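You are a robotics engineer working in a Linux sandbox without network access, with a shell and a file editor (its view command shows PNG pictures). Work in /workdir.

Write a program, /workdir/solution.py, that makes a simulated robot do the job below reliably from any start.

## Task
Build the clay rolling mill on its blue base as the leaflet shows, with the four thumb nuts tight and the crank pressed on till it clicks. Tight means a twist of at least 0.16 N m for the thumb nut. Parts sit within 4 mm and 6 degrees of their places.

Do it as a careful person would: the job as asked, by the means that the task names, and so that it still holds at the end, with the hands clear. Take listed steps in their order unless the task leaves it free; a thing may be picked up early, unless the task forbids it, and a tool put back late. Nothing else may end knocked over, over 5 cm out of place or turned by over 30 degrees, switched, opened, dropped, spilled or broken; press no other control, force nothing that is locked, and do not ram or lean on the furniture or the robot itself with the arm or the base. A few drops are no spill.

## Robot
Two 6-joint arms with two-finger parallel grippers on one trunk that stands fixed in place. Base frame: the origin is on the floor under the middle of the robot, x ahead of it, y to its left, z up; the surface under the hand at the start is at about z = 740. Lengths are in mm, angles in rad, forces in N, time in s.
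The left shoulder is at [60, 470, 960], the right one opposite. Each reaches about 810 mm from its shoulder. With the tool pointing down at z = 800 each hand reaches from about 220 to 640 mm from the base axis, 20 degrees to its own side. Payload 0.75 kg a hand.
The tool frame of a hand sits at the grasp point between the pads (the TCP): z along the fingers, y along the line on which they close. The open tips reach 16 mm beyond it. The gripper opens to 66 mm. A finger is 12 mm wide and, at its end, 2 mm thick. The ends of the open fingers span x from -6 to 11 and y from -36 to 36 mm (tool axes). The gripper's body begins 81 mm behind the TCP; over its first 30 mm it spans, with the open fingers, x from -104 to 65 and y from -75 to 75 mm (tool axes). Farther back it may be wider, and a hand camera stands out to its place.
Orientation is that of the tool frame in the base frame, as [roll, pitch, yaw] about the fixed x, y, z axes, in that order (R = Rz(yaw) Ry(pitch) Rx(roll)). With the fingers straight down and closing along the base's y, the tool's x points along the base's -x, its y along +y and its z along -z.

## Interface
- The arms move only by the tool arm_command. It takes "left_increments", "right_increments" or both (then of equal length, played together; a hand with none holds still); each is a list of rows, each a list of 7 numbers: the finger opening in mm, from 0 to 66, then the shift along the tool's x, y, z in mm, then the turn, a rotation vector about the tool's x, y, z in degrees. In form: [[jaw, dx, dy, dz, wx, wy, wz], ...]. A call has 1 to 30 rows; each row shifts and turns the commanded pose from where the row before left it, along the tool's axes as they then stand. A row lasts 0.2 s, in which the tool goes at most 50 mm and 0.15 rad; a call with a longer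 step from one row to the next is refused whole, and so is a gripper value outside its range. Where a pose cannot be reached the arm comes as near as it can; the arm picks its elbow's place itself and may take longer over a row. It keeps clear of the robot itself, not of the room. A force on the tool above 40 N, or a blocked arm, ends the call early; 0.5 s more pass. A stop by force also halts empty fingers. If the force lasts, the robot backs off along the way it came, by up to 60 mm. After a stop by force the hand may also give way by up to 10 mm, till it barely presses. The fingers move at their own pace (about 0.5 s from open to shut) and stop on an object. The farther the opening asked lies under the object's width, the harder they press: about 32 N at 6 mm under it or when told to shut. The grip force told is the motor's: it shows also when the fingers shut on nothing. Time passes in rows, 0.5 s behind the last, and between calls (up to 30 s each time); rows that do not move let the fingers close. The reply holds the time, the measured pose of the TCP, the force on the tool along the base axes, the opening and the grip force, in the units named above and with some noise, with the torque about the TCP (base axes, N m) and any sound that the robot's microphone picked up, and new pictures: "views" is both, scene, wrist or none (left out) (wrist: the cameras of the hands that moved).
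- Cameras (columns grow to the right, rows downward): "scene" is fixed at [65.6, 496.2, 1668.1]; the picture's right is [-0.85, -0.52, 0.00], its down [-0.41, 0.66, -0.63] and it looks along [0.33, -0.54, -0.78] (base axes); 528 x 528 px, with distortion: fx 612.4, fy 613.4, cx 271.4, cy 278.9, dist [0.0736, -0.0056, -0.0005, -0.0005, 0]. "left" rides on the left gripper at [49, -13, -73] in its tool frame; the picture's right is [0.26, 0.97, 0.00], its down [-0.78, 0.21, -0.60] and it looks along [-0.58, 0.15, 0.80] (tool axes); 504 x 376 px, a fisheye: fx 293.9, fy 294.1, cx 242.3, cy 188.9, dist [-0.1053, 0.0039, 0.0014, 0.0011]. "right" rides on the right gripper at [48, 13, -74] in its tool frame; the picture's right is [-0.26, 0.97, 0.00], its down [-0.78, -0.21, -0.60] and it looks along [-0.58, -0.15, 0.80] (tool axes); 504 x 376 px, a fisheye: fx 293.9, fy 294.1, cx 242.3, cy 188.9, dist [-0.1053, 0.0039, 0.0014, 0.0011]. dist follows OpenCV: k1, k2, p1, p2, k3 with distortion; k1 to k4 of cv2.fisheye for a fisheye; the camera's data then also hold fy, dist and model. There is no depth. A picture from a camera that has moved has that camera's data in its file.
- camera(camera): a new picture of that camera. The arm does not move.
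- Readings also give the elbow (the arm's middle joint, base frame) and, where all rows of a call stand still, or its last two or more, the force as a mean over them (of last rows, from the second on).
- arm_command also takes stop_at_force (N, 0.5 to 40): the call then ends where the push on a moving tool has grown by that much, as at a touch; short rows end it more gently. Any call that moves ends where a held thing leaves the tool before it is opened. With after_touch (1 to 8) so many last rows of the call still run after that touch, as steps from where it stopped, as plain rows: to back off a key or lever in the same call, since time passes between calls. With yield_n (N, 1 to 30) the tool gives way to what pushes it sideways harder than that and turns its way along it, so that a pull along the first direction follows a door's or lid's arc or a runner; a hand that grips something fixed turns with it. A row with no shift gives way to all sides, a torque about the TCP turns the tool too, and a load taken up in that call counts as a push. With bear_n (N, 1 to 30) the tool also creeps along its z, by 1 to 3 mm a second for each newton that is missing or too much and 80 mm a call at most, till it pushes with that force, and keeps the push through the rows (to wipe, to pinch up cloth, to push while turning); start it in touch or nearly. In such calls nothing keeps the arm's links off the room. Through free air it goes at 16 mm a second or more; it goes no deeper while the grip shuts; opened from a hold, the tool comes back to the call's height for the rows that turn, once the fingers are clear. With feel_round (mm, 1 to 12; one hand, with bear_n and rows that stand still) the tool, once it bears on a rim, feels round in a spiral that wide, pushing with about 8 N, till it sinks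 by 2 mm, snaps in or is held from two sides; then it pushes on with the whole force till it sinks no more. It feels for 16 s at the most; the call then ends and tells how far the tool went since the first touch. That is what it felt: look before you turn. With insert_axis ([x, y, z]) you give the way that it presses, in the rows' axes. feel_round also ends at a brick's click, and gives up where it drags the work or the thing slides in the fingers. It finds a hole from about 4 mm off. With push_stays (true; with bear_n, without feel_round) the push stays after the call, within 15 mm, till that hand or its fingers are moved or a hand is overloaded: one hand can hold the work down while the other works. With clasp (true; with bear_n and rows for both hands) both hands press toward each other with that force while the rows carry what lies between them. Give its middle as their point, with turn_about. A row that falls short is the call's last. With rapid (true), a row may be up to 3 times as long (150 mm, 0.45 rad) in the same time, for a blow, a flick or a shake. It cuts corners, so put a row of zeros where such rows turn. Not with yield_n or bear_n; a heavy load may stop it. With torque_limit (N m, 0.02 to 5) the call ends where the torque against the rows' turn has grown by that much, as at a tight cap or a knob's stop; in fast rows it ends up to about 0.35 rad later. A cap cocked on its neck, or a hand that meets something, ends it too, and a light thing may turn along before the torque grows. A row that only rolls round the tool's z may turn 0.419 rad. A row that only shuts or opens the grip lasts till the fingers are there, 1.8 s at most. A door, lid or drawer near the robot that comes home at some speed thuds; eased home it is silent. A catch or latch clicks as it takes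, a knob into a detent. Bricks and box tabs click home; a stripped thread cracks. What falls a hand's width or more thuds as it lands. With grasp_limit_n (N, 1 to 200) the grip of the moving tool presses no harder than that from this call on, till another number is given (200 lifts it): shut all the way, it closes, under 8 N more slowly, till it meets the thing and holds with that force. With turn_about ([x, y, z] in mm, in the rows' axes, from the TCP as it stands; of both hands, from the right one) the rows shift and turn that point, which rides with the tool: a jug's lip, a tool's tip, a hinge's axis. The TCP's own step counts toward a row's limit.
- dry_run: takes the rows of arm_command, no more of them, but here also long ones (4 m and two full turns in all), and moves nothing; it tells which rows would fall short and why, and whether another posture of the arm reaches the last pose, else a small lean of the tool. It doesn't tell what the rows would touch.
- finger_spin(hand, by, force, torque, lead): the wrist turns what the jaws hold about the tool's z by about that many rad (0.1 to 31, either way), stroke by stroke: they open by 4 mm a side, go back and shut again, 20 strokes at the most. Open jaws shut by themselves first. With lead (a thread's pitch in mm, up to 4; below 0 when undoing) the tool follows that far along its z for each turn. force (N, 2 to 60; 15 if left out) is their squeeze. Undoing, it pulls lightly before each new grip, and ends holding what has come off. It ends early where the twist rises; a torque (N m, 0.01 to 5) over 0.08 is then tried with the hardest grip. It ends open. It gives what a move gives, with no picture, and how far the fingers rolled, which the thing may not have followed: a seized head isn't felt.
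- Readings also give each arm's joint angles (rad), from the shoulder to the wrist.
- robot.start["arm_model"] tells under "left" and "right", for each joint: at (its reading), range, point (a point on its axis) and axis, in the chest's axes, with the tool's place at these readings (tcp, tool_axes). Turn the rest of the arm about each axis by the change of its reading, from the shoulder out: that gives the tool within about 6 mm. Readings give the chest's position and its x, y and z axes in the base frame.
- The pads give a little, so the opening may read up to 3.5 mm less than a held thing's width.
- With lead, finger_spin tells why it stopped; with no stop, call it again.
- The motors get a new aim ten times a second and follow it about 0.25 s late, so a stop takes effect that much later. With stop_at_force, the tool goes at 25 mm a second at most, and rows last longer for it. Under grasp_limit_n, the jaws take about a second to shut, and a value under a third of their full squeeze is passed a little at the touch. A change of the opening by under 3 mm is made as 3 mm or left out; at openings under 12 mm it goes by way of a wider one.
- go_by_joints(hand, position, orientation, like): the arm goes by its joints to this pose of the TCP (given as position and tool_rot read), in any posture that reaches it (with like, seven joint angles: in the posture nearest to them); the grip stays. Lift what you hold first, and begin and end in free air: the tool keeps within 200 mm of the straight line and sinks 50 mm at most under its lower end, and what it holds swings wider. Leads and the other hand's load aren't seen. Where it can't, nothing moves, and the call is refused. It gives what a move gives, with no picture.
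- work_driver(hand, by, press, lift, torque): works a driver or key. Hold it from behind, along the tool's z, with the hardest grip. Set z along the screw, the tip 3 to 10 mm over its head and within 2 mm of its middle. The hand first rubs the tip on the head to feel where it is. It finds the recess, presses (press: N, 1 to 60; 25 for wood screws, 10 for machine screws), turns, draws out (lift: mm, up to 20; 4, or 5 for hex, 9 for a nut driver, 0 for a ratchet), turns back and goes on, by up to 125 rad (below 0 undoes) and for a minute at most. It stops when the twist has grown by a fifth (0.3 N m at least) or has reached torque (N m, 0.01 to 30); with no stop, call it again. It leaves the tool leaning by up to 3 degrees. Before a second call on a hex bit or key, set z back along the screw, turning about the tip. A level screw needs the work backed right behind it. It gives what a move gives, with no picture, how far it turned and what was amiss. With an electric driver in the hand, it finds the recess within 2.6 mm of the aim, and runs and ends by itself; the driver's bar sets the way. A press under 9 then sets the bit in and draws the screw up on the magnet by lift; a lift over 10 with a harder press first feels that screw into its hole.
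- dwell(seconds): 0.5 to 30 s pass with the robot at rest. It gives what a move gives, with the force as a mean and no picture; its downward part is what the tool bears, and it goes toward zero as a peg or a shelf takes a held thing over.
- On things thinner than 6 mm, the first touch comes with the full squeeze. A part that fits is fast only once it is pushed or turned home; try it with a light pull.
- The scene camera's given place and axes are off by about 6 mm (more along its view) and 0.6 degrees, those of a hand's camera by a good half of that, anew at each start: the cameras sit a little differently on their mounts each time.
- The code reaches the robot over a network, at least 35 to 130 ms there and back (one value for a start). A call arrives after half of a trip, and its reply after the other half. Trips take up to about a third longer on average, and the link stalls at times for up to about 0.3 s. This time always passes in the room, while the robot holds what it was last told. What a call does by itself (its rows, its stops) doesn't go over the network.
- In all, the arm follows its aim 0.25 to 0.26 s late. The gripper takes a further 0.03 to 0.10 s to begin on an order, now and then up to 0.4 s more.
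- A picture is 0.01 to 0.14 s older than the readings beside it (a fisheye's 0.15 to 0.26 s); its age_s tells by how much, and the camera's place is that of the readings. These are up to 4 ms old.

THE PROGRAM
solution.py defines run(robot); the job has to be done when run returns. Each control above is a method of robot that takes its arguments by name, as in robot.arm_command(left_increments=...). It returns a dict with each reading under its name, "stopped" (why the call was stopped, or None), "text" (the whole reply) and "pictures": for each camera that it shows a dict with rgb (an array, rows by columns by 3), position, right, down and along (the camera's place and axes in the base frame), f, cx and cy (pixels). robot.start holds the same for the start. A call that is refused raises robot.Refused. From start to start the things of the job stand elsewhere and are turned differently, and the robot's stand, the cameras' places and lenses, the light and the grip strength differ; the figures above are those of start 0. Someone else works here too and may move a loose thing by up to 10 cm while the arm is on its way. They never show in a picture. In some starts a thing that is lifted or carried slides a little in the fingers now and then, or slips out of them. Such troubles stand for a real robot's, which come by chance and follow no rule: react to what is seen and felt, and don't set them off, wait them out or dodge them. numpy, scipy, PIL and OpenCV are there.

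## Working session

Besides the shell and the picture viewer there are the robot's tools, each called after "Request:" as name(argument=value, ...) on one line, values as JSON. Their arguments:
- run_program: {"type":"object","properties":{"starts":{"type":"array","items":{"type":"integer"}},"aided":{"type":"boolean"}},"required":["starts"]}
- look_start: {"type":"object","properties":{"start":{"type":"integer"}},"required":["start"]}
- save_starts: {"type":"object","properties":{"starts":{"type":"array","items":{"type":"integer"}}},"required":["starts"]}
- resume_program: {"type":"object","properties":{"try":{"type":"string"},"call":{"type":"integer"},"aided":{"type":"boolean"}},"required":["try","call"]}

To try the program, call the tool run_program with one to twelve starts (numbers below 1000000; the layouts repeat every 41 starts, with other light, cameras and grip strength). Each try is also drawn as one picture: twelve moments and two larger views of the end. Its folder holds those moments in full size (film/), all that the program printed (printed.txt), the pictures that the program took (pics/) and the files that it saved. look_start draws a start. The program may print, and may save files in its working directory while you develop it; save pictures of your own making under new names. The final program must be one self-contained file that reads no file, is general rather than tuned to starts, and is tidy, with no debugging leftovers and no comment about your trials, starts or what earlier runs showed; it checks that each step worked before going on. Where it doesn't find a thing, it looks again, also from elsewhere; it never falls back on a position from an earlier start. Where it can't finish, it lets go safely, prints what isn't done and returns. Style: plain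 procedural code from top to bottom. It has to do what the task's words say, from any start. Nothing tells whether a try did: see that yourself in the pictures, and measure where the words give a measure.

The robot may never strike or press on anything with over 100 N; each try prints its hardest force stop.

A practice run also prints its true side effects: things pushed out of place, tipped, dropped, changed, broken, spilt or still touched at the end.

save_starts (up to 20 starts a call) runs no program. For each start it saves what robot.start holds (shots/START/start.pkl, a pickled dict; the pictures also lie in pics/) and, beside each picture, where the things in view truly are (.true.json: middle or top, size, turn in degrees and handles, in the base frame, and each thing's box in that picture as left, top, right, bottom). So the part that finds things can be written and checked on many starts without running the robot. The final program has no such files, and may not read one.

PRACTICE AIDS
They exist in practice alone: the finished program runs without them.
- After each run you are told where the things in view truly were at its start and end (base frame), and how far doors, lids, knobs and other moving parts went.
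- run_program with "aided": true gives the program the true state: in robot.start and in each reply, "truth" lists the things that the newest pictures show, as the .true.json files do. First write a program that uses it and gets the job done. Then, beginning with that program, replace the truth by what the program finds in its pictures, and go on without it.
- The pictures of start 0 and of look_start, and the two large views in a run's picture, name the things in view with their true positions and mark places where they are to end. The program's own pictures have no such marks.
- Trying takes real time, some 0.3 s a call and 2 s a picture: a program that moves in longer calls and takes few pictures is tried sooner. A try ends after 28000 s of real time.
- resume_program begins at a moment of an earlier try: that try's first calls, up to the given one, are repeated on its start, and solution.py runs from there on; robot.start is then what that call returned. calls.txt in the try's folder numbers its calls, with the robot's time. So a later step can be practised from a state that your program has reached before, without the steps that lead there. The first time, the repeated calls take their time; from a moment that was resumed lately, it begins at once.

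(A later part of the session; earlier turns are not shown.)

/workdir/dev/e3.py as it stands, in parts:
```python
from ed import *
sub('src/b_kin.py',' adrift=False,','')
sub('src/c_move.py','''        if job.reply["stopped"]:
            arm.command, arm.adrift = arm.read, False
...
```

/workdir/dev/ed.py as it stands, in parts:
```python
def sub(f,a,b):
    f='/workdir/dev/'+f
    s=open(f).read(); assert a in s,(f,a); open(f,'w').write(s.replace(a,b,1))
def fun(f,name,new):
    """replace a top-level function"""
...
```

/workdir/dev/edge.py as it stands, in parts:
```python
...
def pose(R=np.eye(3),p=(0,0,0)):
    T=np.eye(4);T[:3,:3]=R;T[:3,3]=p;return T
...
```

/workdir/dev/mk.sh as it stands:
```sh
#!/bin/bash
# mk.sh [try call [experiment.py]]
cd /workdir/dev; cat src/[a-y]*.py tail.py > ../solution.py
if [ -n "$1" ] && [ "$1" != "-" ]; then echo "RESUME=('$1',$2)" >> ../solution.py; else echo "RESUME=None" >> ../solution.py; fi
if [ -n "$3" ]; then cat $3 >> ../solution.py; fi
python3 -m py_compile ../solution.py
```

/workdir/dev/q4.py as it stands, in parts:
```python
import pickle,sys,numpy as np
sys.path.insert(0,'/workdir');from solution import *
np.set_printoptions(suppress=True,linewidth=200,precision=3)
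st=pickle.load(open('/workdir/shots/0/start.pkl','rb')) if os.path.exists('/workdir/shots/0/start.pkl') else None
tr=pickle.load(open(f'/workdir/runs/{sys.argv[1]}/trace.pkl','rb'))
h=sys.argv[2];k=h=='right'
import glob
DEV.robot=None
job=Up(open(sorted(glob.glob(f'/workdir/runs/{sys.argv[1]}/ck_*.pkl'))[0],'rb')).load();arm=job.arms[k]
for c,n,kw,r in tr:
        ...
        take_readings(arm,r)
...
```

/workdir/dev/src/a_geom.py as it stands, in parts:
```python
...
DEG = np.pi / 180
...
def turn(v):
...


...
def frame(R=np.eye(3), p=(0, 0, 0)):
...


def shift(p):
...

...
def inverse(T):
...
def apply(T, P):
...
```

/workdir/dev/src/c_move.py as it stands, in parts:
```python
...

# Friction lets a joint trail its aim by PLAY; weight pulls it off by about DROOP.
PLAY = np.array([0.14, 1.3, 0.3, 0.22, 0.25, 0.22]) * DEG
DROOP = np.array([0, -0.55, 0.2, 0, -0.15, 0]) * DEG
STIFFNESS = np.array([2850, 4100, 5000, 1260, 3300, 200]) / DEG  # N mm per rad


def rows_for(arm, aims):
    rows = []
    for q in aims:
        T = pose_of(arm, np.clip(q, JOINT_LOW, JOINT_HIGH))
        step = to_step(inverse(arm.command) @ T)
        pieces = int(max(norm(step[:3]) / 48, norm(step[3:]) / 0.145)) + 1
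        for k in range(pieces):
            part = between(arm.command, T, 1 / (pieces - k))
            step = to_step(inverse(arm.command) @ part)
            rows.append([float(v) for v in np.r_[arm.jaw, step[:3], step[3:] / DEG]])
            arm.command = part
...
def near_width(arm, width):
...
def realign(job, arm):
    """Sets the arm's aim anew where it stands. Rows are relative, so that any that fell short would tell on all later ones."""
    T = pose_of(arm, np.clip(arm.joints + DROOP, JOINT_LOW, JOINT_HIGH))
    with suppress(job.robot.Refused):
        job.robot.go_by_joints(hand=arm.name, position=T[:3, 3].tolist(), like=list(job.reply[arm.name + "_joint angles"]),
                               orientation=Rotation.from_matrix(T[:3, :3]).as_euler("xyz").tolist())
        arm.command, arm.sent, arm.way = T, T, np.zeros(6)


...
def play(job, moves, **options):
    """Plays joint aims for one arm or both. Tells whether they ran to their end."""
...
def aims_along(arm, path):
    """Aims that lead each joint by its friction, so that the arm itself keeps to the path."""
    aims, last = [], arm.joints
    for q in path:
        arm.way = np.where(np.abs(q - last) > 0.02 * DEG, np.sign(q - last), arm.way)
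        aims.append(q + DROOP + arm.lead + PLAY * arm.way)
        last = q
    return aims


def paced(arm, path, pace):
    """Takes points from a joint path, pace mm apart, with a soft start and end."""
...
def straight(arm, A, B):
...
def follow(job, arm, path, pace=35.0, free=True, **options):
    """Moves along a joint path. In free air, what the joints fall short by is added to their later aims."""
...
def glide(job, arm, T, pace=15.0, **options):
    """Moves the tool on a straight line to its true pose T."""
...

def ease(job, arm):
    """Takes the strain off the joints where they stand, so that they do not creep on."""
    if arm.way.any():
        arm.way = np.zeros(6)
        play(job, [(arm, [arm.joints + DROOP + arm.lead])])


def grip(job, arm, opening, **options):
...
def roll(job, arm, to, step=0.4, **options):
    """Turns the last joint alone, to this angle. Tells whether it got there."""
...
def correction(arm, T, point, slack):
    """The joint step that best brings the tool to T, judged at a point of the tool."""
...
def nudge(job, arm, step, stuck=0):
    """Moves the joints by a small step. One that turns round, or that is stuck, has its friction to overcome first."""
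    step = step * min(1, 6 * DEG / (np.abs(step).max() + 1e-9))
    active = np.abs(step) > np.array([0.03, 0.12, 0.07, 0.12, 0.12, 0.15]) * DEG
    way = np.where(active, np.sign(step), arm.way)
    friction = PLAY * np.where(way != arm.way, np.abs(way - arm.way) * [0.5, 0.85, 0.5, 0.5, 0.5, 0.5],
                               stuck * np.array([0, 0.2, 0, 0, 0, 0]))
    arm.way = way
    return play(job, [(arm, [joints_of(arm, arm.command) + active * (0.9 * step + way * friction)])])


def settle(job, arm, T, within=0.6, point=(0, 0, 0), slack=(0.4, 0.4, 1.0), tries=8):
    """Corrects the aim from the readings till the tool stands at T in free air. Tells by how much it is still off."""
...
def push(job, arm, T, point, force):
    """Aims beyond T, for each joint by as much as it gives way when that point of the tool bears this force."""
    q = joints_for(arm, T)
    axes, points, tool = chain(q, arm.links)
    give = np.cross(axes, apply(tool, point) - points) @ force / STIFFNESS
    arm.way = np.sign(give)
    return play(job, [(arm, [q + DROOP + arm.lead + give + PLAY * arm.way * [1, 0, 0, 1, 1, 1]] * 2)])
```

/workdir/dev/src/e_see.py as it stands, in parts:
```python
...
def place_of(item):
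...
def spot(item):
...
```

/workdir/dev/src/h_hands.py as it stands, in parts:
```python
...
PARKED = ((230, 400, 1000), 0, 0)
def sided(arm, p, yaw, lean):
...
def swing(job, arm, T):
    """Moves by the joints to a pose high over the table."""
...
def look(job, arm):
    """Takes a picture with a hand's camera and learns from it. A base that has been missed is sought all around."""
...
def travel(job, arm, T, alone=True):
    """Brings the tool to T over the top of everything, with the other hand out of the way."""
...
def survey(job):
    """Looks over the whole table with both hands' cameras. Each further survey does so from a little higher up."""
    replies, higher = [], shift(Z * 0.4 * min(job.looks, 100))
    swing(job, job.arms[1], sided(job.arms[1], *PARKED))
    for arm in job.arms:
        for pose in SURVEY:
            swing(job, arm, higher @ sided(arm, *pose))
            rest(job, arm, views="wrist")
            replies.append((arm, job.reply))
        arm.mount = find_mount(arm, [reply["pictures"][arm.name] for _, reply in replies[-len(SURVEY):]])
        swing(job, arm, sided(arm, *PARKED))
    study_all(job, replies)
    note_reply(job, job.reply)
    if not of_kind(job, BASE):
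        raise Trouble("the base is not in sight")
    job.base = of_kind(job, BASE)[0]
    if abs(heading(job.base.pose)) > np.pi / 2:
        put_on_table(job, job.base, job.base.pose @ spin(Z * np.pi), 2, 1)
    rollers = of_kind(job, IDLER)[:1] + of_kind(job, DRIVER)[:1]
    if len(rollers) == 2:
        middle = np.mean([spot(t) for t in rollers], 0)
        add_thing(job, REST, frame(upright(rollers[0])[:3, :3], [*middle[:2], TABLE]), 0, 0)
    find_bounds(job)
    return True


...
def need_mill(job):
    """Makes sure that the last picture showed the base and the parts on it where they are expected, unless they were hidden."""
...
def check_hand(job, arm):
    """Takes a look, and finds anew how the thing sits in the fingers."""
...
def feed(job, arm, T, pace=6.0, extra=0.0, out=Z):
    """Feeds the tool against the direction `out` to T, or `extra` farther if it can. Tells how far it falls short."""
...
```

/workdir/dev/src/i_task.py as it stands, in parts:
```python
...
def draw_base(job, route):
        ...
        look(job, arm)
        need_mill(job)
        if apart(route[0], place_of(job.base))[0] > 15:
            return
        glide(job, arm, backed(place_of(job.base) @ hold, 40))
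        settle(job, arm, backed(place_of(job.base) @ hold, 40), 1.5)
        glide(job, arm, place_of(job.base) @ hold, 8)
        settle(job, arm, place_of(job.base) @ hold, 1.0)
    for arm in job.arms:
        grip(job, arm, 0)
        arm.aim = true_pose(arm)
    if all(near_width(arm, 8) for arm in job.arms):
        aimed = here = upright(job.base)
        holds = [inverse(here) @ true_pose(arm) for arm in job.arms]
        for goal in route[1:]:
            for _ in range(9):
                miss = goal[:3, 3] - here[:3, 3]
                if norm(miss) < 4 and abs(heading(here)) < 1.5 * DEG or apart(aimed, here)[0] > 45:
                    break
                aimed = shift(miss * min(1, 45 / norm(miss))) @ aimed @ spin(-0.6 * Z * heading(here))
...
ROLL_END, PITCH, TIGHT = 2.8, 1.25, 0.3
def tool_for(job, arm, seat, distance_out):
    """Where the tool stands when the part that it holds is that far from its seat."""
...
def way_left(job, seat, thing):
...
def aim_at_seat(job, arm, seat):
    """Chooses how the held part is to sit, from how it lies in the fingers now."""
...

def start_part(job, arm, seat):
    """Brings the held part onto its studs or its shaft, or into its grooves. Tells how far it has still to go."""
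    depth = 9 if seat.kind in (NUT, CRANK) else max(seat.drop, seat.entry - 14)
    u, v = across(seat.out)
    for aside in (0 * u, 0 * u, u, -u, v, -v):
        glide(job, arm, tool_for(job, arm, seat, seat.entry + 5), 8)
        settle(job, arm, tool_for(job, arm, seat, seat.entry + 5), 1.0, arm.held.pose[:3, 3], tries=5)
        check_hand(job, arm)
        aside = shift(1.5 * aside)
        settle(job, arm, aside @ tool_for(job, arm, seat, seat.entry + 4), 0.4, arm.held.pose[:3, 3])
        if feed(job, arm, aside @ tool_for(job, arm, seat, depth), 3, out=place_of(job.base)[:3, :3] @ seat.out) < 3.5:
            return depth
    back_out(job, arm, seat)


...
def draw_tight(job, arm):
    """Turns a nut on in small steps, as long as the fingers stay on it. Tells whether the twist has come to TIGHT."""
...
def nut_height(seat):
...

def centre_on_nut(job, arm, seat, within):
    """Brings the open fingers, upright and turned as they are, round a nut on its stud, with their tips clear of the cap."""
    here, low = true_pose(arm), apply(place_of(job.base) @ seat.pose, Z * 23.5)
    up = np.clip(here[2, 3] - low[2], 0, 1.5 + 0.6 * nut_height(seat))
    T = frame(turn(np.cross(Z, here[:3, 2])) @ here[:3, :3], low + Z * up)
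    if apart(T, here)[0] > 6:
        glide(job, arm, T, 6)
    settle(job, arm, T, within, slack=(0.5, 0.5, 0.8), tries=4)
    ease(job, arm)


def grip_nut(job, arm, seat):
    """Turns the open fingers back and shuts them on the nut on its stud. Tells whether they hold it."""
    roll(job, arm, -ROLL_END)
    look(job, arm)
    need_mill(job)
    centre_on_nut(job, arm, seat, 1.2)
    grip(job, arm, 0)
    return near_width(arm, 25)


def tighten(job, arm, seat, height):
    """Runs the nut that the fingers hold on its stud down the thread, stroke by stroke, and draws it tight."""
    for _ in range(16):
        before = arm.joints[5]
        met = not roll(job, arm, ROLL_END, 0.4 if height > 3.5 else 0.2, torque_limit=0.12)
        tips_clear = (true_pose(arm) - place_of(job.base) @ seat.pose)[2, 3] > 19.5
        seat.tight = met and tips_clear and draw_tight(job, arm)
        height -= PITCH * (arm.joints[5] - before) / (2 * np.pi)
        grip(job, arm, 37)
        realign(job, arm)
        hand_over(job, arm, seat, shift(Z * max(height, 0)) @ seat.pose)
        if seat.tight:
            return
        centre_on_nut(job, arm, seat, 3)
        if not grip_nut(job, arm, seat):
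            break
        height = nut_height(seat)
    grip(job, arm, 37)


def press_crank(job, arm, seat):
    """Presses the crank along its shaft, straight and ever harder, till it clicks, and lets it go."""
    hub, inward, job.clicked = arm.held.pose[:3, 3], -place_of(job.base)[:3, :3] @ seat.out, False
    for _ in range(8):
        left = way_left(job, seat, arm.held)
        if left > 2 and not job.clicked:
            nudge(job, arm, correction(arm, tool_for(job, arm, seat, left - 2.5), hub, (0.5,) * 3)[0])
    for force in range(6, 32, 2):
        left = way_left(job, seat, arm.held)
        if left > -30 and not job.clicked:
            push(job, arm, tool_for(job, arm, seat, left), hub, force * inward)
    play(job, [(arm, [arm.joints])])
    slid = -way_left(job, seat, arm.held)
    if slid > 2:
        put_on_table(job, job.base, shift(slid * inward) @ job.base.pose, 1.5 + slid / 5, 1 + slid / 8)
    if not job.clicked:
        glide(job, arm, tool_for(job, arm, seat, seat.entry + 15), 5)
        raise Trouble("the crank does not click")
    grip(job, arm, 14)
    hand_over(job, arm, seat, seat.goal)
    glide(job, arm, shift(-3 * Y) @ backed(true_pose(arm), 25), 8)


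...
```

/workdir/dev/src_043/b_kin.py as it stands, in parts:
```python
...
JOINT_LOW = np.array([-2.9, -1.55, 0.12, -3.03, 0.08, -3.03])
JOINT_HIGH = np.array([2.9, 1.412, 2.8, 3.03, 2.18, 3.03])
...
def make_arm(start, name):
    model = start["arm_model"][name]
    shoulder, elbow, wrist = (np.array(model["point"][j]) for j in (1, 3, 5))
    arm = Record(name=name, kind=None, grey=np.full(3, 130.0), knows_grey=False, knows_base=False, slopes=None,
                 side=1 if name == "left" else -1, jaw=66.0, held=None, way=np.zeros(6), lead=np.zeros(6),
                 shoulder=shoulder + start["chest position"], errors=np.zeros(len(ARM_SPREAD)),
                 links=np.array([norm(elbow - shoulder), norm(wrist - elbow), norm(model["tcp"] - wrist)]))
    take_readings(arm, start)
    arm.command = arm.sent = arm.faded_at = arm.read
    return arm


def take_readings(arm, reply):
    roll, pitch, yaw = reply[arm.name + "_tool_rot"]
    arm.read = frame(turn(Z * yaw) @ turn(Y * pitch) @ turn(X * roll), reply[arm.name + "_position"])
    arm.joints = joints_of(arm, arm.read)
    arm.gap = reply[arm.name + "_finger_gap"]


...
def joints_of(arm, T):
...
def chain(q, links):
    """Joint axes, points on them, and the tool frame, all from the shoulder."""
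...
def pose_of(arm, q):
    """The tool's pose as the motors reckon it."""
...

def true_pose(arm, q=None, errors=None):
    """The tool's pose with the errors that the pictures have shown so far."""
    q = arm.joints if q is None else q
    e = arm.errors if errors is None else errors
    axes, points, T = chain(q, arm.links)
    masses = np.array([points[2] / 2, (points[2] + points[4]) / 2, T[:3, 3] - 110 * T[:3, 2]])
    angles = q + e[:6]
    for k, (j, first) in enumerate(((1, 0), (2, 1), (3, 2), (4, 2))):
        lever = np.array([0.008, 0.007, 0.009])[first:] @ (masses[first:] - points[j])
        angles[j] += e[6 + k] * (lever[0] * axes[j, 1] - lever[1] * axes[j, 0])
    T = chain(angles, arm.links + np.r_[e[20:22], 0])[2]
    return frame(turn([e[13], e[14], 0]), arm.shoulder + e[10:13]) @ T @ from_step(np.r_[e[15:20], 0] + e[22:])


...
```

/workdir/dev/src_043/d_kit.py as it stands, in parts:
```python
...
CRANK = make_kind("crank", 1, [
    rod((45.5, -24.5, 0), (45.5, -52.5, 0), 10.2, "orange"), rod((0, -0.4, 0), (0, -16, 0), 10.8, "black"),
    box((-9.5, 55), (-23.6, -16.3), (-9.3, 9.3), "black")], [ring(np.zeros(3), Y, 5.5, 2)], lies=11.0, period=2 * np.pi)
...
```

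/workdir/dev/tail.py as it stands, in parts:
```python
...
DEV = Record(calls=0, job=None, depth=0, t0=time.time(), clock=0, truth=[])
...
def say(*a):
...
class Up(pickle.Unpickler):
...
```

```bash
cd /workdir/dev; cat > e1.py <<'E'
from ed import *
sub('src/c_move.py', 'T = pose_of(arm, np.clip(arm.joints + DROOP, JOINT_LOW, JOINT_HIGH))', 'T = pose_of(arm, np.clip(arm.joints + DROOP + arm.lead, JOINT_LOW, JOINT_HIGH))')
fun('src/i_task.py', 'centre_on_nut', '''def over_nut(job, arm, seat, height):
    """The tool upright on a stud's axis, that high over the cap, and turned as it is now."""
    here = true_pose(arm)
    return frame(turn(np.cross(Z, here[:3, 2])) @ here[:3, :3], apply(place_of(job.base) @ seat.pose, Z * height))


def over_cap(job, arm, seat):
    return (true_pose(arm) - place_of(job.base) @ seat.pose)[2, 3]
''')
fun('src/i_task.py', 'grip_nut', '''def grip_nut(job, arm, seat):
    """Turns the open fingers back, clear above the nut on its stud, and takes it anew. Tells whether they hold it."""
    for _ in range(3):
        glide(job, arm, over_nut(job, arm, seat, 44 + nut_height(seat)), 10)
        roll(job, arm, -ROLL_END)
        look(job, arm)
        need_mill(job)
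        low = 24 + 0.7 * nut_height(seat)
        settle(job, arm, over_nut(job, arm, seat, low + 19), 1.0, slack=(0.5, 0.5, 2), tries=3)
        glide(job, arm, over_nut(job, arm, seat, low), 7)
        settle(job, arm, over_nut(job, arm, seat, low), 1.2, slack=(0.5, 0.5, 1.2), tries=4)
        if -3.5 < over_cap(job, arm, seat) - low < 4.5:
            ease(job, arm)
            grip(job, arm, 0)
            return near_width(arm, 25)
    return False
''')
sub('src/i_task.py', '''        tips_clear = (true_pose(arm) - place_of(job.base) @ seat.pose)[2, 3] > 19.5
        seat.tight = met and tips_clear and draw_tight(job, arm)
''', '''        seat.tight = met and over_cap(job, arm, seat) > 19.5 and draw_tight(job, arm)
''')
sub('src/i_task.py', '''        centre_on_nut(job, arm, seat, 3)
''', '')
sub('src/i_task.py', '''def start_part(job, arm, seat):''', '''def rub_on(job, arm, seat):
    """Bears the crank's hub lightly on the end of the shaft and rubs it round there. Tells whether it has slipped on."""
    glide(job, arm, tool_for(job, arm, seat, 9), 3, free=False)
    for k in range(14):
        left, aside = way_left(job, seat, arm.held), 0.4 * np.sqrt(k) * turn(Y * 2.4 * k)[:, 2]
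        if left < 10:
            return True
        nudge(job, arm, correction(arm, shift(aside) @ tool_for(job, arm, seat, left), arm.held.pose[:3, 3], (0.3,) * 3)[0])
    return False


def start_part(job, arm, seat):''')
sub('src/i_task.py', '''        if feed(job, arm, aside @ tool_for(job, arm, seat, depth), 3, out=place_of(job.base)[:3, :3] @ seat.out) < 3.5:''',
'''        if rub_on(job, arm, seat) if seat.kind is CRANK else feed(job, arm, aside @ tool_for(job, arm, seat, depth), 3) < 3.5:''')
E
python3 e1.py; grep -n "out=" src/*.py; cat > exp_crank.py <<'E'

def experiment(job):
    arm, seat = job.arms[1], job.seats[-1]
    aim_at_seat(job, arm, seat)
    travel(job, arm, tool_for(job, arm, seat, seat.entry + 22)); check_hand(job, arm); aim_at_seat(job, arm, seat)
    global nudge
    _n = nudge
    def where(): return (inverse(place_of(job.base)) @ place_of(arm.held) - seat.goal)[:3, 3]
    for trial in range(10):
        glide(job, arm, tool_for(job, arm, seat, seat.entry + 5), 8)
        settle(job, arm, tool_for(job, arm, seat, seat.entry + 5), 1.0, arm.held.pose[:3, 3], tries=5)
        check_hand(job, arm)
        settle(job, arm, tool_for(job, arm, seat, seat.entry + 4), 0.4, arm.held.pose[:3, 3])
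        L = []
        def spy(job, arm, *a):
            L.append(str(where()) + f"{job.reply['right_contact_force'][1]:.0f}"); return _n(job, arm, *a)
        nudge = spy
        r = rub_on(job, arm, seat)
        nudge = _n
        say('TRIAL', r, len(L), ' '.join(L), '->', where(), 'base', spot(job.base))
E
./mk.sh 046_start37 1025 exp_crank.py; ls ../runs/046_start37/ck_1025.pkl
```

```text
src/a_geom.py:52:def spin(v, about=(0, 0, 0)):
src/g_order.py:5:def make_seat(kind, p, entry, out=Z):
src/g_order.py:7:    return Record(kind=kind, pose=shift(p), entry=entry, out=out, part=None, fitting=None,
src/h_hands.py:206:def feed(job, arm, T, pace=6.0, extra=0.0, out=Z):
../runs/046_start37/ck_1025.pkl
```

Request:
resume_program(try="046_start37", call=1025, aided=true)

```text
start 37: the program ran to its end; ended at 1788 s after 237 calls; force stops 0; side effects: sr crank is still touched; picture: runs/047_start37/film.png
truly, at the start (base frame, mm): bearing block middle [372.0, 232.0, 755.0], turned -27.0 degrees; bearing block middle [329.0, -205.0, 755.0], turned -84.0 degrees; spacer block middle [533.0, 417.0, 758.0], turned -105.0 degrees; spacer block middle [505.0, -308.0, 758.0], turned 172.0 degrees; cap block middle [341.0, 385.0, 755.0], turned 60.0 degrees; cap block middle [333.0, -130.0, 755.0], turned -17.0 degrees; idle roller middle [441.0, 251.0, 762.0], turned -174.0 degrees; drive roller middle [512.0, 247.0, 762.0], turned -175.0 degrees; feed board middle [438.0, -143.0, 775.0], turned 88.0 degrees; feed board middle [616.0, -147.0, 775.0], turned 69.0 degrees; thumb nut middle [354.0, 108.0, 749.0], turned -147.0 degrees; thumb nut middle [298.0, 160.0, 749.0], turned 153.0 degrees; thumb nut middle [368.0, -258.0, 749.0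], turned -140.0 degrees; thumb nut middle [534.0, -168.0, 749.0], turned -18.0 degrees; hand crank middle [428.0, -340.0, 751.0], turned 3.0 degrees; rolling mill base middle [470.0, 50.0, 803.0], turned -90.0 degrees
truly, at the end (base frame, mm): bearing block middle [337.0, 110.0, 771.0], turned 69.0 degrees; bearing block middle [291.0, -15.0, 771.0], turned -110.0 degrees; spacer block middle [338.0, 110.0, 804.0], turned -111.0 degrees; spacer block middle [290.0, -15.0, 804.0], turned 70.0 degrees; cap block middle [338.0, 109.0, 838.0], turned 69.0 degrees; cap block middle [291.0, -15.0, 838.0], turned -111.0 degrees; idle roller middle [314.0, 47.0, 785.0], turned 159.0 degrees; drive roller middle [311.0, 40.0, 822.0], turned 159.0 degrees; feed board middle [356.0, 31.0, 782.0], turned 69.0 degrees; feed board middle [272.0, 63.0, 782.0], turned 69.0 degrees; thumb nut middle [362.0, 99.0, 862.0], turned 176.0 degrees; thumb nut middle [312.0, 118.0, 862.0], turned 172.0 degrees; thumb nut middle [265.0, -5.0, 862.0], turned -153.0 degrees; thumb nut middle [316.0, -24.0, 862.0], turned -32.0 degrees; hand crank middle [286.0, -69.0, 839.0], turned -20.0 degrees; rolling mill base middle [314.0, 47.0, 803.0], turned -111.0 degrees
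```

```bash
cd /workdir; grep -E "TRIAL|!!|Error|TROUBLE" runs/047_start37/out.txt | sed 's/  */ /g' | cut -c1-420
```

```text
[1046] TRIAL True 6 [ -0.1 -14.8 -3.7]-23 [ 0.2 -14.7 -3.6]2 [ 0.5 -15.1 -3.2]6 [ 0.5 -14.7 -2. ]9 [ 0. -12.9 4.3]14 [ -0.1 -12. 2.6]-17 -> [-0.8 -9.1 2. ] base [307. 51.6 739.9]
[1064] TRIAL True 5 [ 0.1 -15.3 -4.3]-22 [ 0.4 -15.3 -4.1]5 [ 0.5 -15.3 -3.2]0 [ -0. -13. 3.1]8 [ -0.4 -10.6 2. ]-13 -> [-0.5 -9.6 0.9] base [307. 51.7 739.9]
[1087] TRIAL False 14 [ 0.4 -15. -5. ]-20 [ 0.1 -15.1 -4.6]-3 [ 0.1 -15. -2. ]5 [ -0.8 -13.4 3. ]-1 [ -0.9 -12.9 2.8]-7 [ -1. -11.4 0.6]-11 [ -0.9 -11.3 0.3]-14 [ -0. -11.3 0.2]-14 [ 0. -11.2 0.3]-16 [ 0. -11. 0.2]-13 [ 0.1 -10.7 0.2]-13 [ 0. -10.6 0. ]-4 [ 0.1 -10.5 0. ]-5 [ 0. -10.2 -0. ]1 -> [ 0.1 -10. 0.3] base [307. 51.7 739.9]
[1112] TRIAL False 14 [ 1.2 -15.1 -5.3]-20 [ 1.1 -14.8 -4.3]3 [ -0.7 -13.1 2.7]-1 [ -0.6 -13.3 0.7]-11 [ -0.7 -13.2 0.2]-8 [ -0.1 -13.2 0.2]-7 [ -0. -13.1 -0.2]-7 [ 0.4 -13. -0.3]-12 [ 0.3 -12.6 -0.2]-0 [ -0.7 -12.2 1.2]5 [ -0.5 -12.8 0.1]-11 [ -0.7 -12.4 -0.1]-6 [ 0.7 -12.8 -0.6]-0 [ 0.5 -12.8 -0.7]-4 -> [ 0.5 -12.3 1.3] base [307.1 51.7 739.9]
[1138] TRIAL False 14 [ 0.8 -14.9 -5.7]-20 [ 1. -15. -4.7]14 [ 1. -14.8 -2. ]16 [ 0. -12.4 3.6]15 [ -0.2 -12.3 3.2]-5 [ -0.6 -12.4 0.2]-12 [ -0.5 -12.2 0.2]-10 [ -0.5 -12. 0.2]-10 [ -0.5 -11.8 0.2]-11 [ -0.4 -11.5 0.3]-12 [ -0.1 -11.2 0.2]-6 [ -0.1 -11.1 0.1]-5 [ -0. -11.2 0.1]-6 [ -0. -11. -0.]-6 -> [ -0.3 -10.9 0.3] base [307.1 51.7 739.9]
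[1163] TRIAL False 14 [ -0.5 -15. -6.2]-20 [ -0.2 -15.1 -3.2]7 [ -0.1 -14. 2.4]6 [ -0.5 -14.1 1.1]-9 [ -0.5 -14.3 -0.4]-11 [ 0.1 -14.5 -0.5]-10 [ 0.2 -13.7 0.2]3 [ 0.1 -13.5 0.7]6 [ 0.3 -13.1 1.7]11 [ 0.1 -12.8 1.9]13 [ -0.4 -11.6 -0.1]-8 [ 0.1 -12.6 -0.1]-4 [ 0.2 -12.4 0.4]11 [ -0.4 -12.7 -0.7]-6 -> [ -0.4 -12.1 0.9] base [307.1 51.8 739.9]
[1188] TRIAL False 14 [ -0.1 -15.3 -5.6]-21 [ -1.2 -15.1 -3. ]-0 [ -0.8 -15.1 -2.5]4 [ -0.5 -13.3 2.9]6 [ 0.1 -13. 2. ]-9 [ 0.8 -12.6 0.1]-9 [ 0.7 -12.3 0.1]-7 [ 0.3 -12.7 -0.8]-15 [ -0.7 -12.1 -0.3]-3 [ -0.5 -12.6 -0.2]0 [ 0.7 -13. -0.8]-7 [ 0.5 -12.8 0.3]7 [ 0.4 -12.6 0.7]4 [ 0.2 -12.3 0.4]-0 -> [ -0.1 -12.8 0.1] base [307.1 51.8 739.9]
[1210] TRIAL False 14 [ -0.6 -14.9 -6.5]-19 [ -0.5 -15.3 -4.3]10 [ 0.5 -13.3 2.5]7 [ 0. -12.9 1.8]-5 [ 1.3 -13.9 -0.8]-6 [ 0.4 -13.6 -1. ]-9 [ -0.4 -12.6 0.8]7 [ -0.9 -12.8 -0.6]-12 [ -0.9 -12.5 -1. ]-12 [ -0.2 -11.9 0.6]9 [ 1.1 -12.5 -0.3]-7 [ 0.5 -12.2 1.1]12 [ 0.3 -11.8 1.1]-5 [ 0.3 -12.4 -0.8]-12 -> [ -0.2 -12.4 -0.1] base [307.2 51.8 739.9]
[1235] TRIAL False 14 [ -1. -14.8 -5.8]-20 [ -0.9 -14.9 -5.5]6 [ -0.5 -13.3 2.9]10 [ -0.4 -13.3 2.6]-3 [ 0.2 -13.5 1.1]-9 [ 0.7 -14.1 -1.5]-11 [ 0.6 -13. 0.7]12 [ 0.6 -13.1 0.6]-4 [ 0. -13.4 0.2]0 [ -0. -13.5 -0. ]-7 [ -0. -13.7 -0.8]-2 [ 0.2 -14.1 -0.9]10 [ 0.2 -13.6 1.3]15 [ -0.5 -13.9 0.2]4 -> [ -0.7 -14.7 -0.6] base [307.2 51.8 740. ]
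[1262] TRIAL False 14 [ -0.8 -15.1 -5.6]-20 [ -0.6 -15.2 -5.2]14 [ 0. -15.1 -2.7]15 [ 0.7 -13.9 3.2]-1 [ 0.3 -12.9 2.6]2 [ -0. -13.9 -1.1]-15 [ -0.6 -12.4 1.9]10 [ 0. -12.5 0.3]-10 [ 0.1 -12.2 -0. ]-11 [ -0.6 -11.7 1.5]3 [ -0.4 -12.1 -0.6]-15 [ -1. -11.9 1.2]14 [ 0. -11.6 0.1]-10 [ -0. -11.6 -0.1]-13 -> [ -0.1 -11.5 0.1] base [307.2 51.8 740. ]
```

```bash
cd /workdir; export OMP_NUM_THREADS=1; dev/mk.sh; python3 dev/q4.py 047_start37 right 1027 1050 | cut -c1-170; cat > dev/r1.py <<'E'
import pickle,sys,numpy as np,glob
sys.path.insert(0,'/workdir');from solution import *
np.set_printoptions(suppress=True,linewidth=200,precision=2)
DEV.robot=None
def levers(arm,q):
    axes, points, T = chain(q, arm.links)
    masses = np.array([points[2] / 2, (points[2] + points[4]) / 2, T[:3, 3] - 110 * T[:3, 2]])
    out=np.zeros((6,3))
    for j,first in ((1,0),(2,1),(3,2),(4,2)):
        for m in range(first,3):
            l=masses[m]-points[j]; out[j,m]=l[0]*axes[j,1]-l[1]*axes[j,0]
    return out
D=[]
for ri,run in enumerate(sorted(glob.glob('/workdir/runs/046_start*'))):
    tr=pickle.load(open(run+'/trace.pkl','rb'))
    job=Up(open(sorted(glob.glob(run+'/ck_*.pkl'))[0],'rb')).load()
    for k,h in enumerate(('left','right')):
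        arm=job.arms[k];prev=None;fresh=True
        for c,n,kw,r in tr:
            take_readings(arm,r);q=arm.joints.copy()
            if n=='go_by_joints' and kw['hand']==h: fresh=True
            if h+'_increments' in r['rows'] and r['cmd']:
                if r['stopped'] or prev is not None and r[h+'_finger_gap']>gap+3 and force>10: fresh=False
                if prev is not None and fresh and len(r['rows'])==1:
                    D.append(dict(run=ri,k=k,c=c,rows=r['rows'][h+'_increments'],q=q,dq=q-prev,way=r['cmd'][k][1],cmd=joints_of(arm,r['cmd'][k][0]),lev=levers(arm,q),z=r[h+'_position'][2],held=force>10,F=r[h+'_contact_force']))
            prev=q;gap=r[h+'_finger_gap'];force=r[h+'_finger_force']
pickle.dump(D,open('/workdir/dev/fric.pkl','wb'));print(len(D))
E
python3 dev/r1.py
```

```text
5070Traceback (most recent call last):
  File "/workdir/dev/q4.py", line 9, in <module>
    job=Up(open(sorted(glob.glob(f'/workdir/runs/{sys.argv[1]}/ck_*.pkl'))[0],'rb')).load();arm=job.arms[k]
                ~~~~~~~~~~~~~~~~~~~~~~~~~~~~~~~~~~~~~~~~~~~~~~~~~~~~~~~~~~^^^
IndexError: list index out of range
```

```bash
cd /workdir; export OMP_NUM_THREADS=1; cat > dev/r2.py <<'E'
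import pickle,numpy as np
np.set_printoptions(suppress=True,linewidth=200,precision=2)
D=pickle.load(open('/workdir/dev/fric.pkl','rb'));DEG=np.pi/180
for j in range(6):
    S=[d for d in D if d['rows']>=4 and abs(d['dq'][j])>1.5*DEG and np.sign(d['dq'][j])==d['way'][j] and d['rows']<30]
    y=np.array([(d['cmd'][j]-d['q'][j])/DEG for d in S]);w=np.array([d['way'][j] for d in S]);L=np.array([d['lev'][j] for d in S])/100
    g=np.array([d['run']*2+d['k'] for d in S]);held=np.array([d['held'] for d in S]);dq=np.abs([d['dq'][j] for d in S])/DEG
    def fit(name,*cols):
        A=np.c_[tuple(cols)];W=np.ones(len(y))
        for _ in range(10):
            x=np.linalg.lstsq(A*W[:,None],y*W,rcond=None)[0];r=y-A@x;s=1.48*np.median(np.abs(r));W=1/np.sqrt(1+(r/(2*s))**2)
        print(j,len(y),name,'mad %.3f'%s,'p90 %.2f'%np.percentile(np.abs(r),90),x)
    one=np.ones(len(y));G=np.eye(12)[g]
    fit('const',one,w)
    if j in (1,2,3,4):
        t=L@np.array([.8,.7,.9])
        fit('load',one,w,t,np.abs(t)*w)
        fit('load3',one,w,L,L*w[:,None]*np.sign(t)[:,None])
        fit('load+arm',t,np.abs(t)*w,G,G*w[:,None])
        fit('load*arm',one,w,G*t[:,None],G*(w*np.abs(t))[:,None])
    else: fit('arm',one,G*w[:,None])
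E
python3 dev/r2.py
```

```text
0 327 const mad 0.127 p90 0.32 [0.   0.14]
0 327 arm mad 0.131 p90 0.32 [0.01 0.13 0.11 0.18 0.1  0.13 0.15 0.15 0.19 0.11 0.15 0.16 0.14]
1 798 const mad 0.262 p90 0.98 [-1.34  1.13]
1 798 load mad 0.185 p90 0.30 [-0.13  0.64 -0.18  0.08]
1 798 load3 mad 0.187 p90 0.31 [-0.26  0.83 -0.4   0.13 -0.26  0.81 -0.47  0.24]
1 798 load+arm mad 0.175 p90 0.29 [-0.18  0.08 -0.11 -0.09 -0.08 -0.1  -0.13 -0.07 -0.14 -0.09 -0.13 -0.11 -0.16 -0.03  0.62  0.63  0.66  0.75  0.68  0.58  0.66  0.63  0.61  0.65  0.74  0.56]
1 798 load*arm mad 0.176 p90 0.29 [-0.1   0.65 -0.18 -0.18 -0.18 -0.18 -0.18 -0.18 -0.19 -0.18 -0.18 -0.18 -0.19 -0.17  0.08  0.07  0.08  0.1   0.08  0.07  0.08  0.07  0.07  0.08  0.09  0.07]
2 487 const mad 0.288 p90 0.50 [-0.39  0.5 ]
2 487 load mad 0.290 p90 0.50 [-0.23  0.54 -0.05 -0.01]
2 487 load3 mad 0.288 p90 0.50 [-0.28  0.48 -0.   -0.05 -0.02  0.    0.41 -0.2 ]
2 487 load+arm mad 0.254 p90 0.48 [-0.1   0.05  0.14 -0.05 -0.05 -0.09  0.02 -0.05 -0.01 -0.05 -0.01  0.01 -0.05 -0.09  0.24  0.34  0.21  0.5   0.22  0.25  0.32  0.32  0.33  0.28  0.37  0.42]
2 487 load*arm mad 0.257 p90 0.48 [-0.06  0.35 -0.05 -0.1  -0.1  -0.11 -0.08 -0.1  -0.09 -0.1  -0.08 -0.08 -0.1  -0.11  0.01  0.04  0.01  0.09  0.01  0.02  0.04  0.04  0.04  0.03  0.05  0.07]
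3 239 const mad 0.185 p90 0.46 [0.01 0.2 ]
3 239 load mad 0.190 p90 0.41 [ 0.02  0.14 -0.69  0.21]
3 239 load3 mad 0.190 p90 0.41 [ 0.02  0.14  0.    0.   -0.62  0.    0.    0.19]
3 239 load+arm mad 0.165 p90 0.36 [-0.49  0.29  0.07  0.1  -0.05  0.03  0.02  0.1  -0.09  0.03 -0.16 -0.05 -0.05  0.    0.14  0.15  0.02  0.1   0.09  0.21  0.36  0.11  0.27  0.19  0.18  0.19]
3 239 load*arm mad 0.170 p90 0.38 [ 0.02  0.14 -2.81  1.11  0.04 -0.42 -0.89  2.56  0.35 -1.32  7.67  2.22 -1.18 -0.96 -2.74  2.47 -0.43 -0.54 -0.06  3.04  2.08 -0.98  8.46  3.37  0.94  0.2 ]
4 835 const mad 0.281 p90 0.47 [-0.04  0.24]
4 835 load mad 0.267 p90 0.46 [-0.03  0.23 -0.31  0.11]
4 835 load3 mad 0.267 p90 0.46 [-0.03  0.23 -0.    0.   -0.28  0.    0.    0.1 ]
4 835 load+arm mad 0.271 p90 0.45 [-0.37  0.1  -0.1  -0.    0.06 -0.05  0.   -0.01  0.   -0.03  0.   -0.05  0.05 -0.12  0.19  0.27  0.25  0.22  0.22  0.25  0.23  0.27  0.26  0.25  0.23  0.19]
4 835 load*arm mad 0.270 p90 0.45 [-0.03  0.24 -1.16 -0.29  0.11 -0.1  -0.05 -0.45 -0.88 -0.43 -0.36 -0.53  1.28 -0.32 -0.25  0.19  0.03 -0.05  0.46  0.13  0.28  0.05 -0.8   0.12 -1.3   0.21]
5 399 const mad 0.269 p90 0.56 [0.01 0.21]
5 399 arm mad 0.254 p90 0.55 [0.02 0.12 0.23 0.19 0.12 0.16 0.26 0.23 0.17 0.31 0.27 0.26 0.21]
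```

```bash
cd /workdir; export OMP_NUM_THREADS=1; cat > dev/r3.py <<'E'
import pickle,numpy as np
np.set_printoptions(suppress=True,linewidth=200,precision=2)
D=pickle.load(open('/workdir/dev/fric.pkl','rb'));DEG=np.pi/180
d0=np.array([0,-.13,-.05,0,0,0]);d1=np.array([0,-.18,-.1,-.55,-.33,0]);p0=np.array([.14,.64,.33,.15,.23,.21]);p1=np.array([0,.08,.05,.2,.1,0])
for d in D:
    t=d['lev']@np.array([.8,.7,.9])/100;d['t']=t;d['res']=(d['cmd']-d['q'])/DEG-d0-d1*t-d['way']*(p0+p1*np.abs(t))
mad=lambda r:1.48*np.median(np.abs(r-np.median(r)))
for j in range(6):
    S=[d for d in D if d['rows']>=3 and abs(d['dq'][j])>.5*DEG and np.sign(d['dq'][j])==d['way'][j] and d['rows']<30]
    r=np.array([d['res'][j] for d in S]);w=np.array([d['way'][j] for d in S]);dq=np.abs([d['dq'][j] for d in S])/DEG;held=np.array([d['held'] for d in S]);q=np.array([d['q'][j] for d in S])
    rc=np.clip(r,-.7,.7);same=w[1:]==w[:-1]
    print(j,len(r),'med %.2f mad %.2f'%(np.median(r),mad(r)),'t',np.percentile([d['t'][j] for d in S],[5,50,95]),'held',np.median(r[held])-np.median(r[~held]),'ac same %.2f opp %.2f'%(np.corrcoef(rc[1:][same],rc[:-1][same])[0,1],np.corrcoef(rc[1:][~same],rc[:-1][~same])[0,1]))
    print('   by dq',[(lo,int(m.sum()),round(float(np.median((r*w)[m])),2),round(float(mad((r*w)[m])),2)) for lo,hi in ((.5,1),(1,2),(2,4),(4,8),(8,16),(16,400)) for m in [(dq>lo)&(dq<hi)] if m.sum()>5])
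    best=[]
    for g in sorted(set((d['run'],d['k']) for d in S))[:4]:
        m=np.array([(d['run'],d['k'])==g for d in S]);fs=np.arange(1,400,.25)
        P=[abs(np.mean((rc[m]-rc[m].mean())*np.exp(1j*f*q[m])))*2 for f in fs];best.append((int(m.sum()),float(fs[np.argmax(P)]),round(float(max(P)),2)))
    print('   periodic',best)
E
python3 dev/r3.py
```

```text
0 414 med 0.01 mad 0.12 t [0. 0. 0.] held 0.009949359734636412 ac same -0.06 opp 0.03
   by dq [(0.5, 56, -0.0, 0.11), (1, 51, -0.01, 0.11), (2, 37, 0.05, 0.08), (4, 33, -0.03, 0.09), (8, 38, 0.01, 0.11), (16, 199, -0.02, 0.15)]
   periodic [(29, 91.0, 0.18), (51, 87.25, 0.11), (28, 161.5, 0.2), (35, 111.0, 0.2)]
1 949 med 0.02 mad 0.18 t [1.35 7.49 9.08] held -0.032148556071497913 ac same 0.25 opp 0.03
   by dq [(0.5, 66, -0.03, 0.17), (1, 194, 0.01, 0.2), (2, 304, 0.0, 0.17), (4, 152, 0.01, 0.17), (8, 41, -0.04, 0.18), (16, 192, 0.02, 0.22)]
   periodic [(61, 171.25, 0.22), (74, 335.75, 0.13), (76, 26.25, 0.13), (87, 183.5, 0.12)]
2 714 med -0.00 mad 0.28 t [2.54 3.5  3.76] held -0.055533994584314794 ac same 0.30 opp -0.03
   by dq [(0.5, 115, -0.09, 0.24), (1, 179, -0.01, 0.25), (2, 166, -0.01, 0.31), (4, 64, -0.08, 0.35), (8, 30, 0.05, 0.2), (16, 160, -0.01, 0.25)]
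   periodic [(44, 209.25, 0.21), (63, 257.0, 0.18), (61, 312.0, 0.17), (70, 28.75, 0.16)]
3 492 med 0.04 mad 0.20 t [-0.19  0.02  0.24] held 0.01988582407403297 ac same 0.23 opp -0.09
   by dq [(0.5, 199, -0.1, 0.14), (1, 76, -0.13, 0.22), (2, 39, 0.08, 0.24), (4, 81, -0.0, 0.14), (8, 40, -0.07, 0.16), (16, 57, 0.03, 0.16)]
   periodic [(24, 268.0, 0.19), (57, 353.25, 0.12), (31, 140.0, 0.2), (35, 170.0, 0.32)]
4 933 med -0.03 mad 0.27 t [-0.17  0.01  0.29] held -0.04722822066420797 ac same 0.23 opp 0.14
   by dq [(0.5, 42, -0.09, 0.23), (1, 116, -0.03, 0.33), (2, 359, 0.03, 0.27), (4, 211, -0.0, 0.25), (8, 42, -0.06, 0.25), (16, 163, 0.03, 0.25)]
   periodic [(59, 85.5, 0.2), (81, 17.25, 0.18), (76, 61.25, 0.14), (84, 285.0, 0.15)]
5 605 med 0.01 mad 0.27 t [0. 0. 0.] held 0.08614035872144389 ac same 0.12 opp 0.03
   by dq [(0.5, 158, -0.11, 0.2), (1, 69, -0.09, 0.31), (2, 57, -0.01, 0.24), (4, 32, 0.06, 0.24), (8, 30, 0.03, 0.23), (16, 259, 0.01, 0.3)]
   periodic [(33, 136.75, 0.33), (67, 374.5, 0.13), (44, 119.0, 0.29), (46, 44.0, 0.28)]
```

```bash
cd /workdir; export OMP_NUM_THREADS=1; cat > dev/r4.py <<'E'
import pickle,numpy as np
np.set_printoptions(suppress=True,linewidth=200,precision=2)
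D=pickle.load(open('/workdir/dev/fric.pkl','rb'));DEG=np.pi/180
d0=np.array([0,-.13,-.05,0,0,0]);d1=np.array([0,-.18,-.1,-.55,-.33,0]);p0=np.array([.14,.64,.33,.15,.23,.21]);p1=np.array([0,.08,.05,.2,.1,0])
N=[]
for a,d in zip(D,D[1:]):
    if d['rows']==1 and a['c']==d['c']-1 and a['k']==d['k'] and np.abs(d['cmd']-a['cmd']).max()>1e-4 and np.abs(d['dq']).max()<3*DEG:
        t=d['lev']@np.array([.8,.7,.9])/100
        d['x']=(d['cmd']-d['q']+d['dq'])/DEG-d0-d1*t;d['p']=p0+p1*np.abs(t);d['dc']=(d['cmd']-a['cmd'])/DEG;N.append(d)
for j in range(6):
    S=[d for d in N if abs(d['dc'][j])>.02]
    s=np.sign([d['dc'][j] for d in S]);x=np.array([d['x'][j] for d in S])*s-np.array([d['p'][j] for d in S]);y=np.array([d['dq'][j] for d in S])/DEG*s
    print(j,len(S),[(lo,int(m.sum()),np.percentile(y[m],[15,50,85]).round(2).tolist()) for lo,hi in ((-.6,-.3),(-.3,-.15),(-.15,0),(0,.15),(.15,.3),(.3,.5),(.5,.8),(.8,1.2)) for m in [(x>lo)&(x<hi)] if m.sum()>7])
E
python3 dev/r4.py
```

```text
0 1765 [(-0.3, 125, [-0.03, -0.0, 0.02]), (-0.15, 594, [-0.03, 0.0, 0.04]), (0, 680, [-0.0, 0.04, 0.12]), (0.15, 257, [0.02, 0.12, 0.22]), (0.3, 66, [0.06, 0.23, 0.33]), (0.5, 18, [-0.01, 0.04, 0.48]), (0.8, 15, [0.02, 0.06, 0.45])]
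1 1219 [(-0.6, 71, [-0.05, 0.0, 0.05]), (-0.3, 72, [-0.05, 0.02, 0.08]), (-0.15, 132, [-0.04, 0.03, 0.14]), (0, 187, [0.0, 0.07, 0.25]), (0.15, 153, [0.07, 0.22, 0.4]), (0.3, 148, [0.18, 0.34, 0.52]), (0.5, 88, [0.24, 0.46, 0.73]), (0.8, 38, [0.04, 0.67, 0.91])]
2 1899 [(-0.6, 414, [-0.09, -0.0, 0.1]), (-0.3, 390, [-0.06, 0.05, 0.18]), (-0.15, 315, [-0.02, 0.1, 0.3]), (0, 268, [0.02, 0.17, 0.4]), (0.15, 159, [0.07, 0.28, 0.49]), (0.3, 111, [0.16, 0.39, 0.65]), (0.5, 69, [0.16, 0.45, 0.77]), (0.8, 50, [0.19, 0.42, 0.82])]
3 301 [(-0.3, 57, [-0.09, -0.03, 0.04]), (-0.15, 149, [-0.04, 0.0, 0.08]), (0, 31, [-0.04, 0.0, 0.12]), (0.15, 8, [0.0, 0.15, 0.36]), (0.3, 25, [0.11, 0.29, 0.56]), (0.5, 23, [0.37, 0.49, 0.61])]
4 434 [(-0.6, 51, [-0.29, -0.08, 0.04]), (-0.3, 58, [-0.13, -0.0, 0.08]), (-0.15, 136, [-0.05, 0.05, 0.25]), (0, 103, [-0.04, 0.13, 0.35]), (0.15, 37, [-0.02, 0.14, 0.44]), (0.3, 22, [0.27, 0.42, 0.51]), (0.5, 13, [0.31, 0.55, 0.83]), (0.8, 8, [0.35, 0.8, 1.13])]
5 589 [(-0.6, 23, [-0.29, -0.1, 0.01]), (-0.3, 111, [-0.09, -0.0, 0.06]), (-0.15, 115, [-0.07, 0.01, 0.13]), (0, 81, [-0.01, 0.07, 0.25]), (0.15, 90, [0.03, 0.19, 0.41]), (0.3, 86, [0.06, 0.23, 0.6]), (0.5, 50, [0.11, 0.43, 0.7]), (0.8, 24, [0.0, 0.26, 1.07])]
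```

```bash
cd /workdir/dev; cat > e1.py <<'E'
from ed import *
sub('src/b_kin.py', ''', way=np.zeros(6), lead=np.zeros(6),''', ''', way=np.zeros(6),''')
sub('src/b_kin.py', '''    arm.gap = reply[arm.name + "_finger_gap"]
''', '''    arm.gap, arm.posture = reply[arm.name + "_finger_gap"], list(reply[arm.name + "_joint angles"])
''')
sub('src/b_kin.py', '''def true_pose(arm, q=None, errors=None):''', '''def moments(q, links):
    """How hard the arm's weight pulls on each joint, in a unit of its own."""
    axes, points, T = chain(q, links)
    centres, masses = np.array([points[2] / 2, (points[2] + points[4]) / 2, T[:3, 3] - 110 * T[:3, 2]]), (0.008, 0.007, 0.009)
    levers = np.array([masses[first:] @ (centres[first:] - p) for p, first in zip(points, (0, 0, 1, 2, 2, 2))])
    return levers[:, 0] * axes[:, 1] - levers[:, 1] * axes[:, 0]


def true_pose(arm, q=None, errors=None):''')
sub('src/b_kin.py', '''    axes, points, T = chain(q, arm.links)
    masses = np.array([points[2] / 2, (points[2] + points[4]) / 2, T[:3, 3] - 110 * T[:3, 2]])
    angles = q + e[:6]
    for k, (j, first) in enumerate(((1, 0), (2, 1), (3, 2), (4, 2))):
        lever = np.array([0.008, 0.007, 0.009])[first:] @ (masses[first:] - points[j])
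        angles[j] += e[6 + k] * (lever[0] * axes[j, 1] - lever[1] * axes[j, 0])
    T = chain(angles, arm.links + np.r_[e[20:22], 0])[2]
''', '''    T = chain(q + e[:6] + np.r_[0, e[6:10], 0] * moments(q, arm.links), arm.links + np.r_[e[20:22], 0])[2]
''')
sub('src/c_move.py', '''# Friction lets a joint trail its aim by PLAY; weight pulls it off by about DROOP.
PLAY = np.array([0.14, 1.3, 0.3, 0.22, 0.25, 0.22]) * DEG
DROOP = np.array([0, -0.55, 0.2, 0, -0.15, 0]) * DEG
STIFFNESS = np.array([2850, 4100, 5000, 1260, 3300, 200]) / DEG  # N mm per rad

''', '''STIFFNESS = np.array([2850, 4100, 5000, 1260, 3300, 200]) / DEG  # N mm per rad


def friction(arm, q):
    """By how much friction lets each joint trail its aim."""
    return ([0.14, 0.64, 0.33, 0.15, 0.23, 0.21] + np.abs(moments(q, arm.links)) * [0, 0.08, 0.05, 0.2, 0.1, 0]) * DEG


def aim_for(arm, q, way=0):
    """The aim that holds the joints at q against the arm's weight and, if they are going this way, against friction."""
    return q - moments(q, arm.links) * [0, 0.197, 0.115, 0.55, 0.33, 0] * DEG + way * friction(arm, q)

''')
sub('src/c_move.py', 'np.clip(arm.joints + DROOP + arm.lead, JOINT_LOW, JOINT_HIGH)', 'np.clip(aim_for(arm, arm.joints), JOINT_LOW, JOINT_HIGH)')
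sub('src/c_move.py', 'like=list(job.reply[arm.name + "_joint angles"])', 'like=arm.posture')
sub('src/c_move.py', 'aims.append(q + DROOP + arm.lead + PLAY * arm.way)', 'aims.append(aim_for(arm, q, arm.way))')
fun('src/c_move.py', 'follow', '''def follow(job, arm, path, pace=35.0):
    return play(job, [(arm, aims_along(arm, paced(arm, path, pace)))])
''')
fun('src/c_move.py', 'glide', '''def glide(job, arm, T, pace=15.0):
    """Moves the tool on a straight line to its true pose T."""
    return follow(job, arm, straight(arm, true_pose(arm), T), pace)
''')
fun('src/c_move.py', 'ease', '''def ease(job, arm):
    """Takes the strain off the joints where they stand, so that they do not creep on."""
    arm.way = np.zeros(6)
    play(job, [(arm, [aim_for(arm, arm.joints)])])
''')
sub('src/c_move.py', '''    friction = PLAY * np.where(way != arm.way, np.abs(way - arm.way) * [0.5, 0.85, 0.5, 0.5, 0.5, 0.5],
                               stuck * np.array([0, 0.2, 0, 0, 0, 0]))
    arm.way = way
    return play(job, [(arm, [joints_of(arm, arm.command) + active * (0.9 * step + way * friction)])])''',
'''    share = np.where(way != arm.way, np.abs(way - arm.way) * [0.6, 0.88, 0.5, 0.6, 0.5, 0.6], stuck * np.array([0, 0.2, 0, 0, 0, 0]))
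    arm.way = way
    return play(job, [(arm, [joints_of(arm, arm.command) + active * (0.9 * step + way * share * friction(arm, arm.joints))])])''')
sub('src/c_move.py', '[q + DROOP + arm.lead + give + PLAY * arm.way * [1, 0, 0, 1, 1, 1]] * 2', '[aim_for(arm, q, arm.way * [1, 0, 0, 1, 1, 1]) + give] * 2')
fun('src/h_hands.py', 'feed', '''def feed(job, arm, T, pace=6.0, extra=0.0):
    """Lowers the tool to T, or `extra` farther if it can. Tells how far it falls short."""
    glide(job, arm, shift(-Z * extra) @ T, pace)
    for _ in range(2):
        short = (true_pose(arm) - T)[2, 3]
        if short > 1:
            nudge(job, arm, correction(arm, shift(Z * max(0, short - 5)) @ T, np.zeros(3), (0.5, 0.5, 0.5))[0])
    return (true_pose(arm) - T)[2, 3]
''')
sub('src/h_hands.py', '''    swing(job, job.arms[1], sided(job.arms[1], *PARKED))
''', '''    for arm in job.arms:
        realign(job, arm)
    swing(job, job.arms[1], sided(job.arms[1], *PARKED))
''')
sub('src/i_task.py', '''    play(job, [(arm, [arm.joints])])
''', '''    ease(job, arm)
''')
E
python3 e1.py; sed -i 's/, free=False//' src/i_task.py; grep -n "free=\|\.lead\|DROOP\|PLAY" src/*.py; ./mk.sh 046_start37 1025 exp_crank.py
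```

```text
src/e_see.py:40:    return Record(lens=picture, smooth=smooth, tones=tones, free=free)
```

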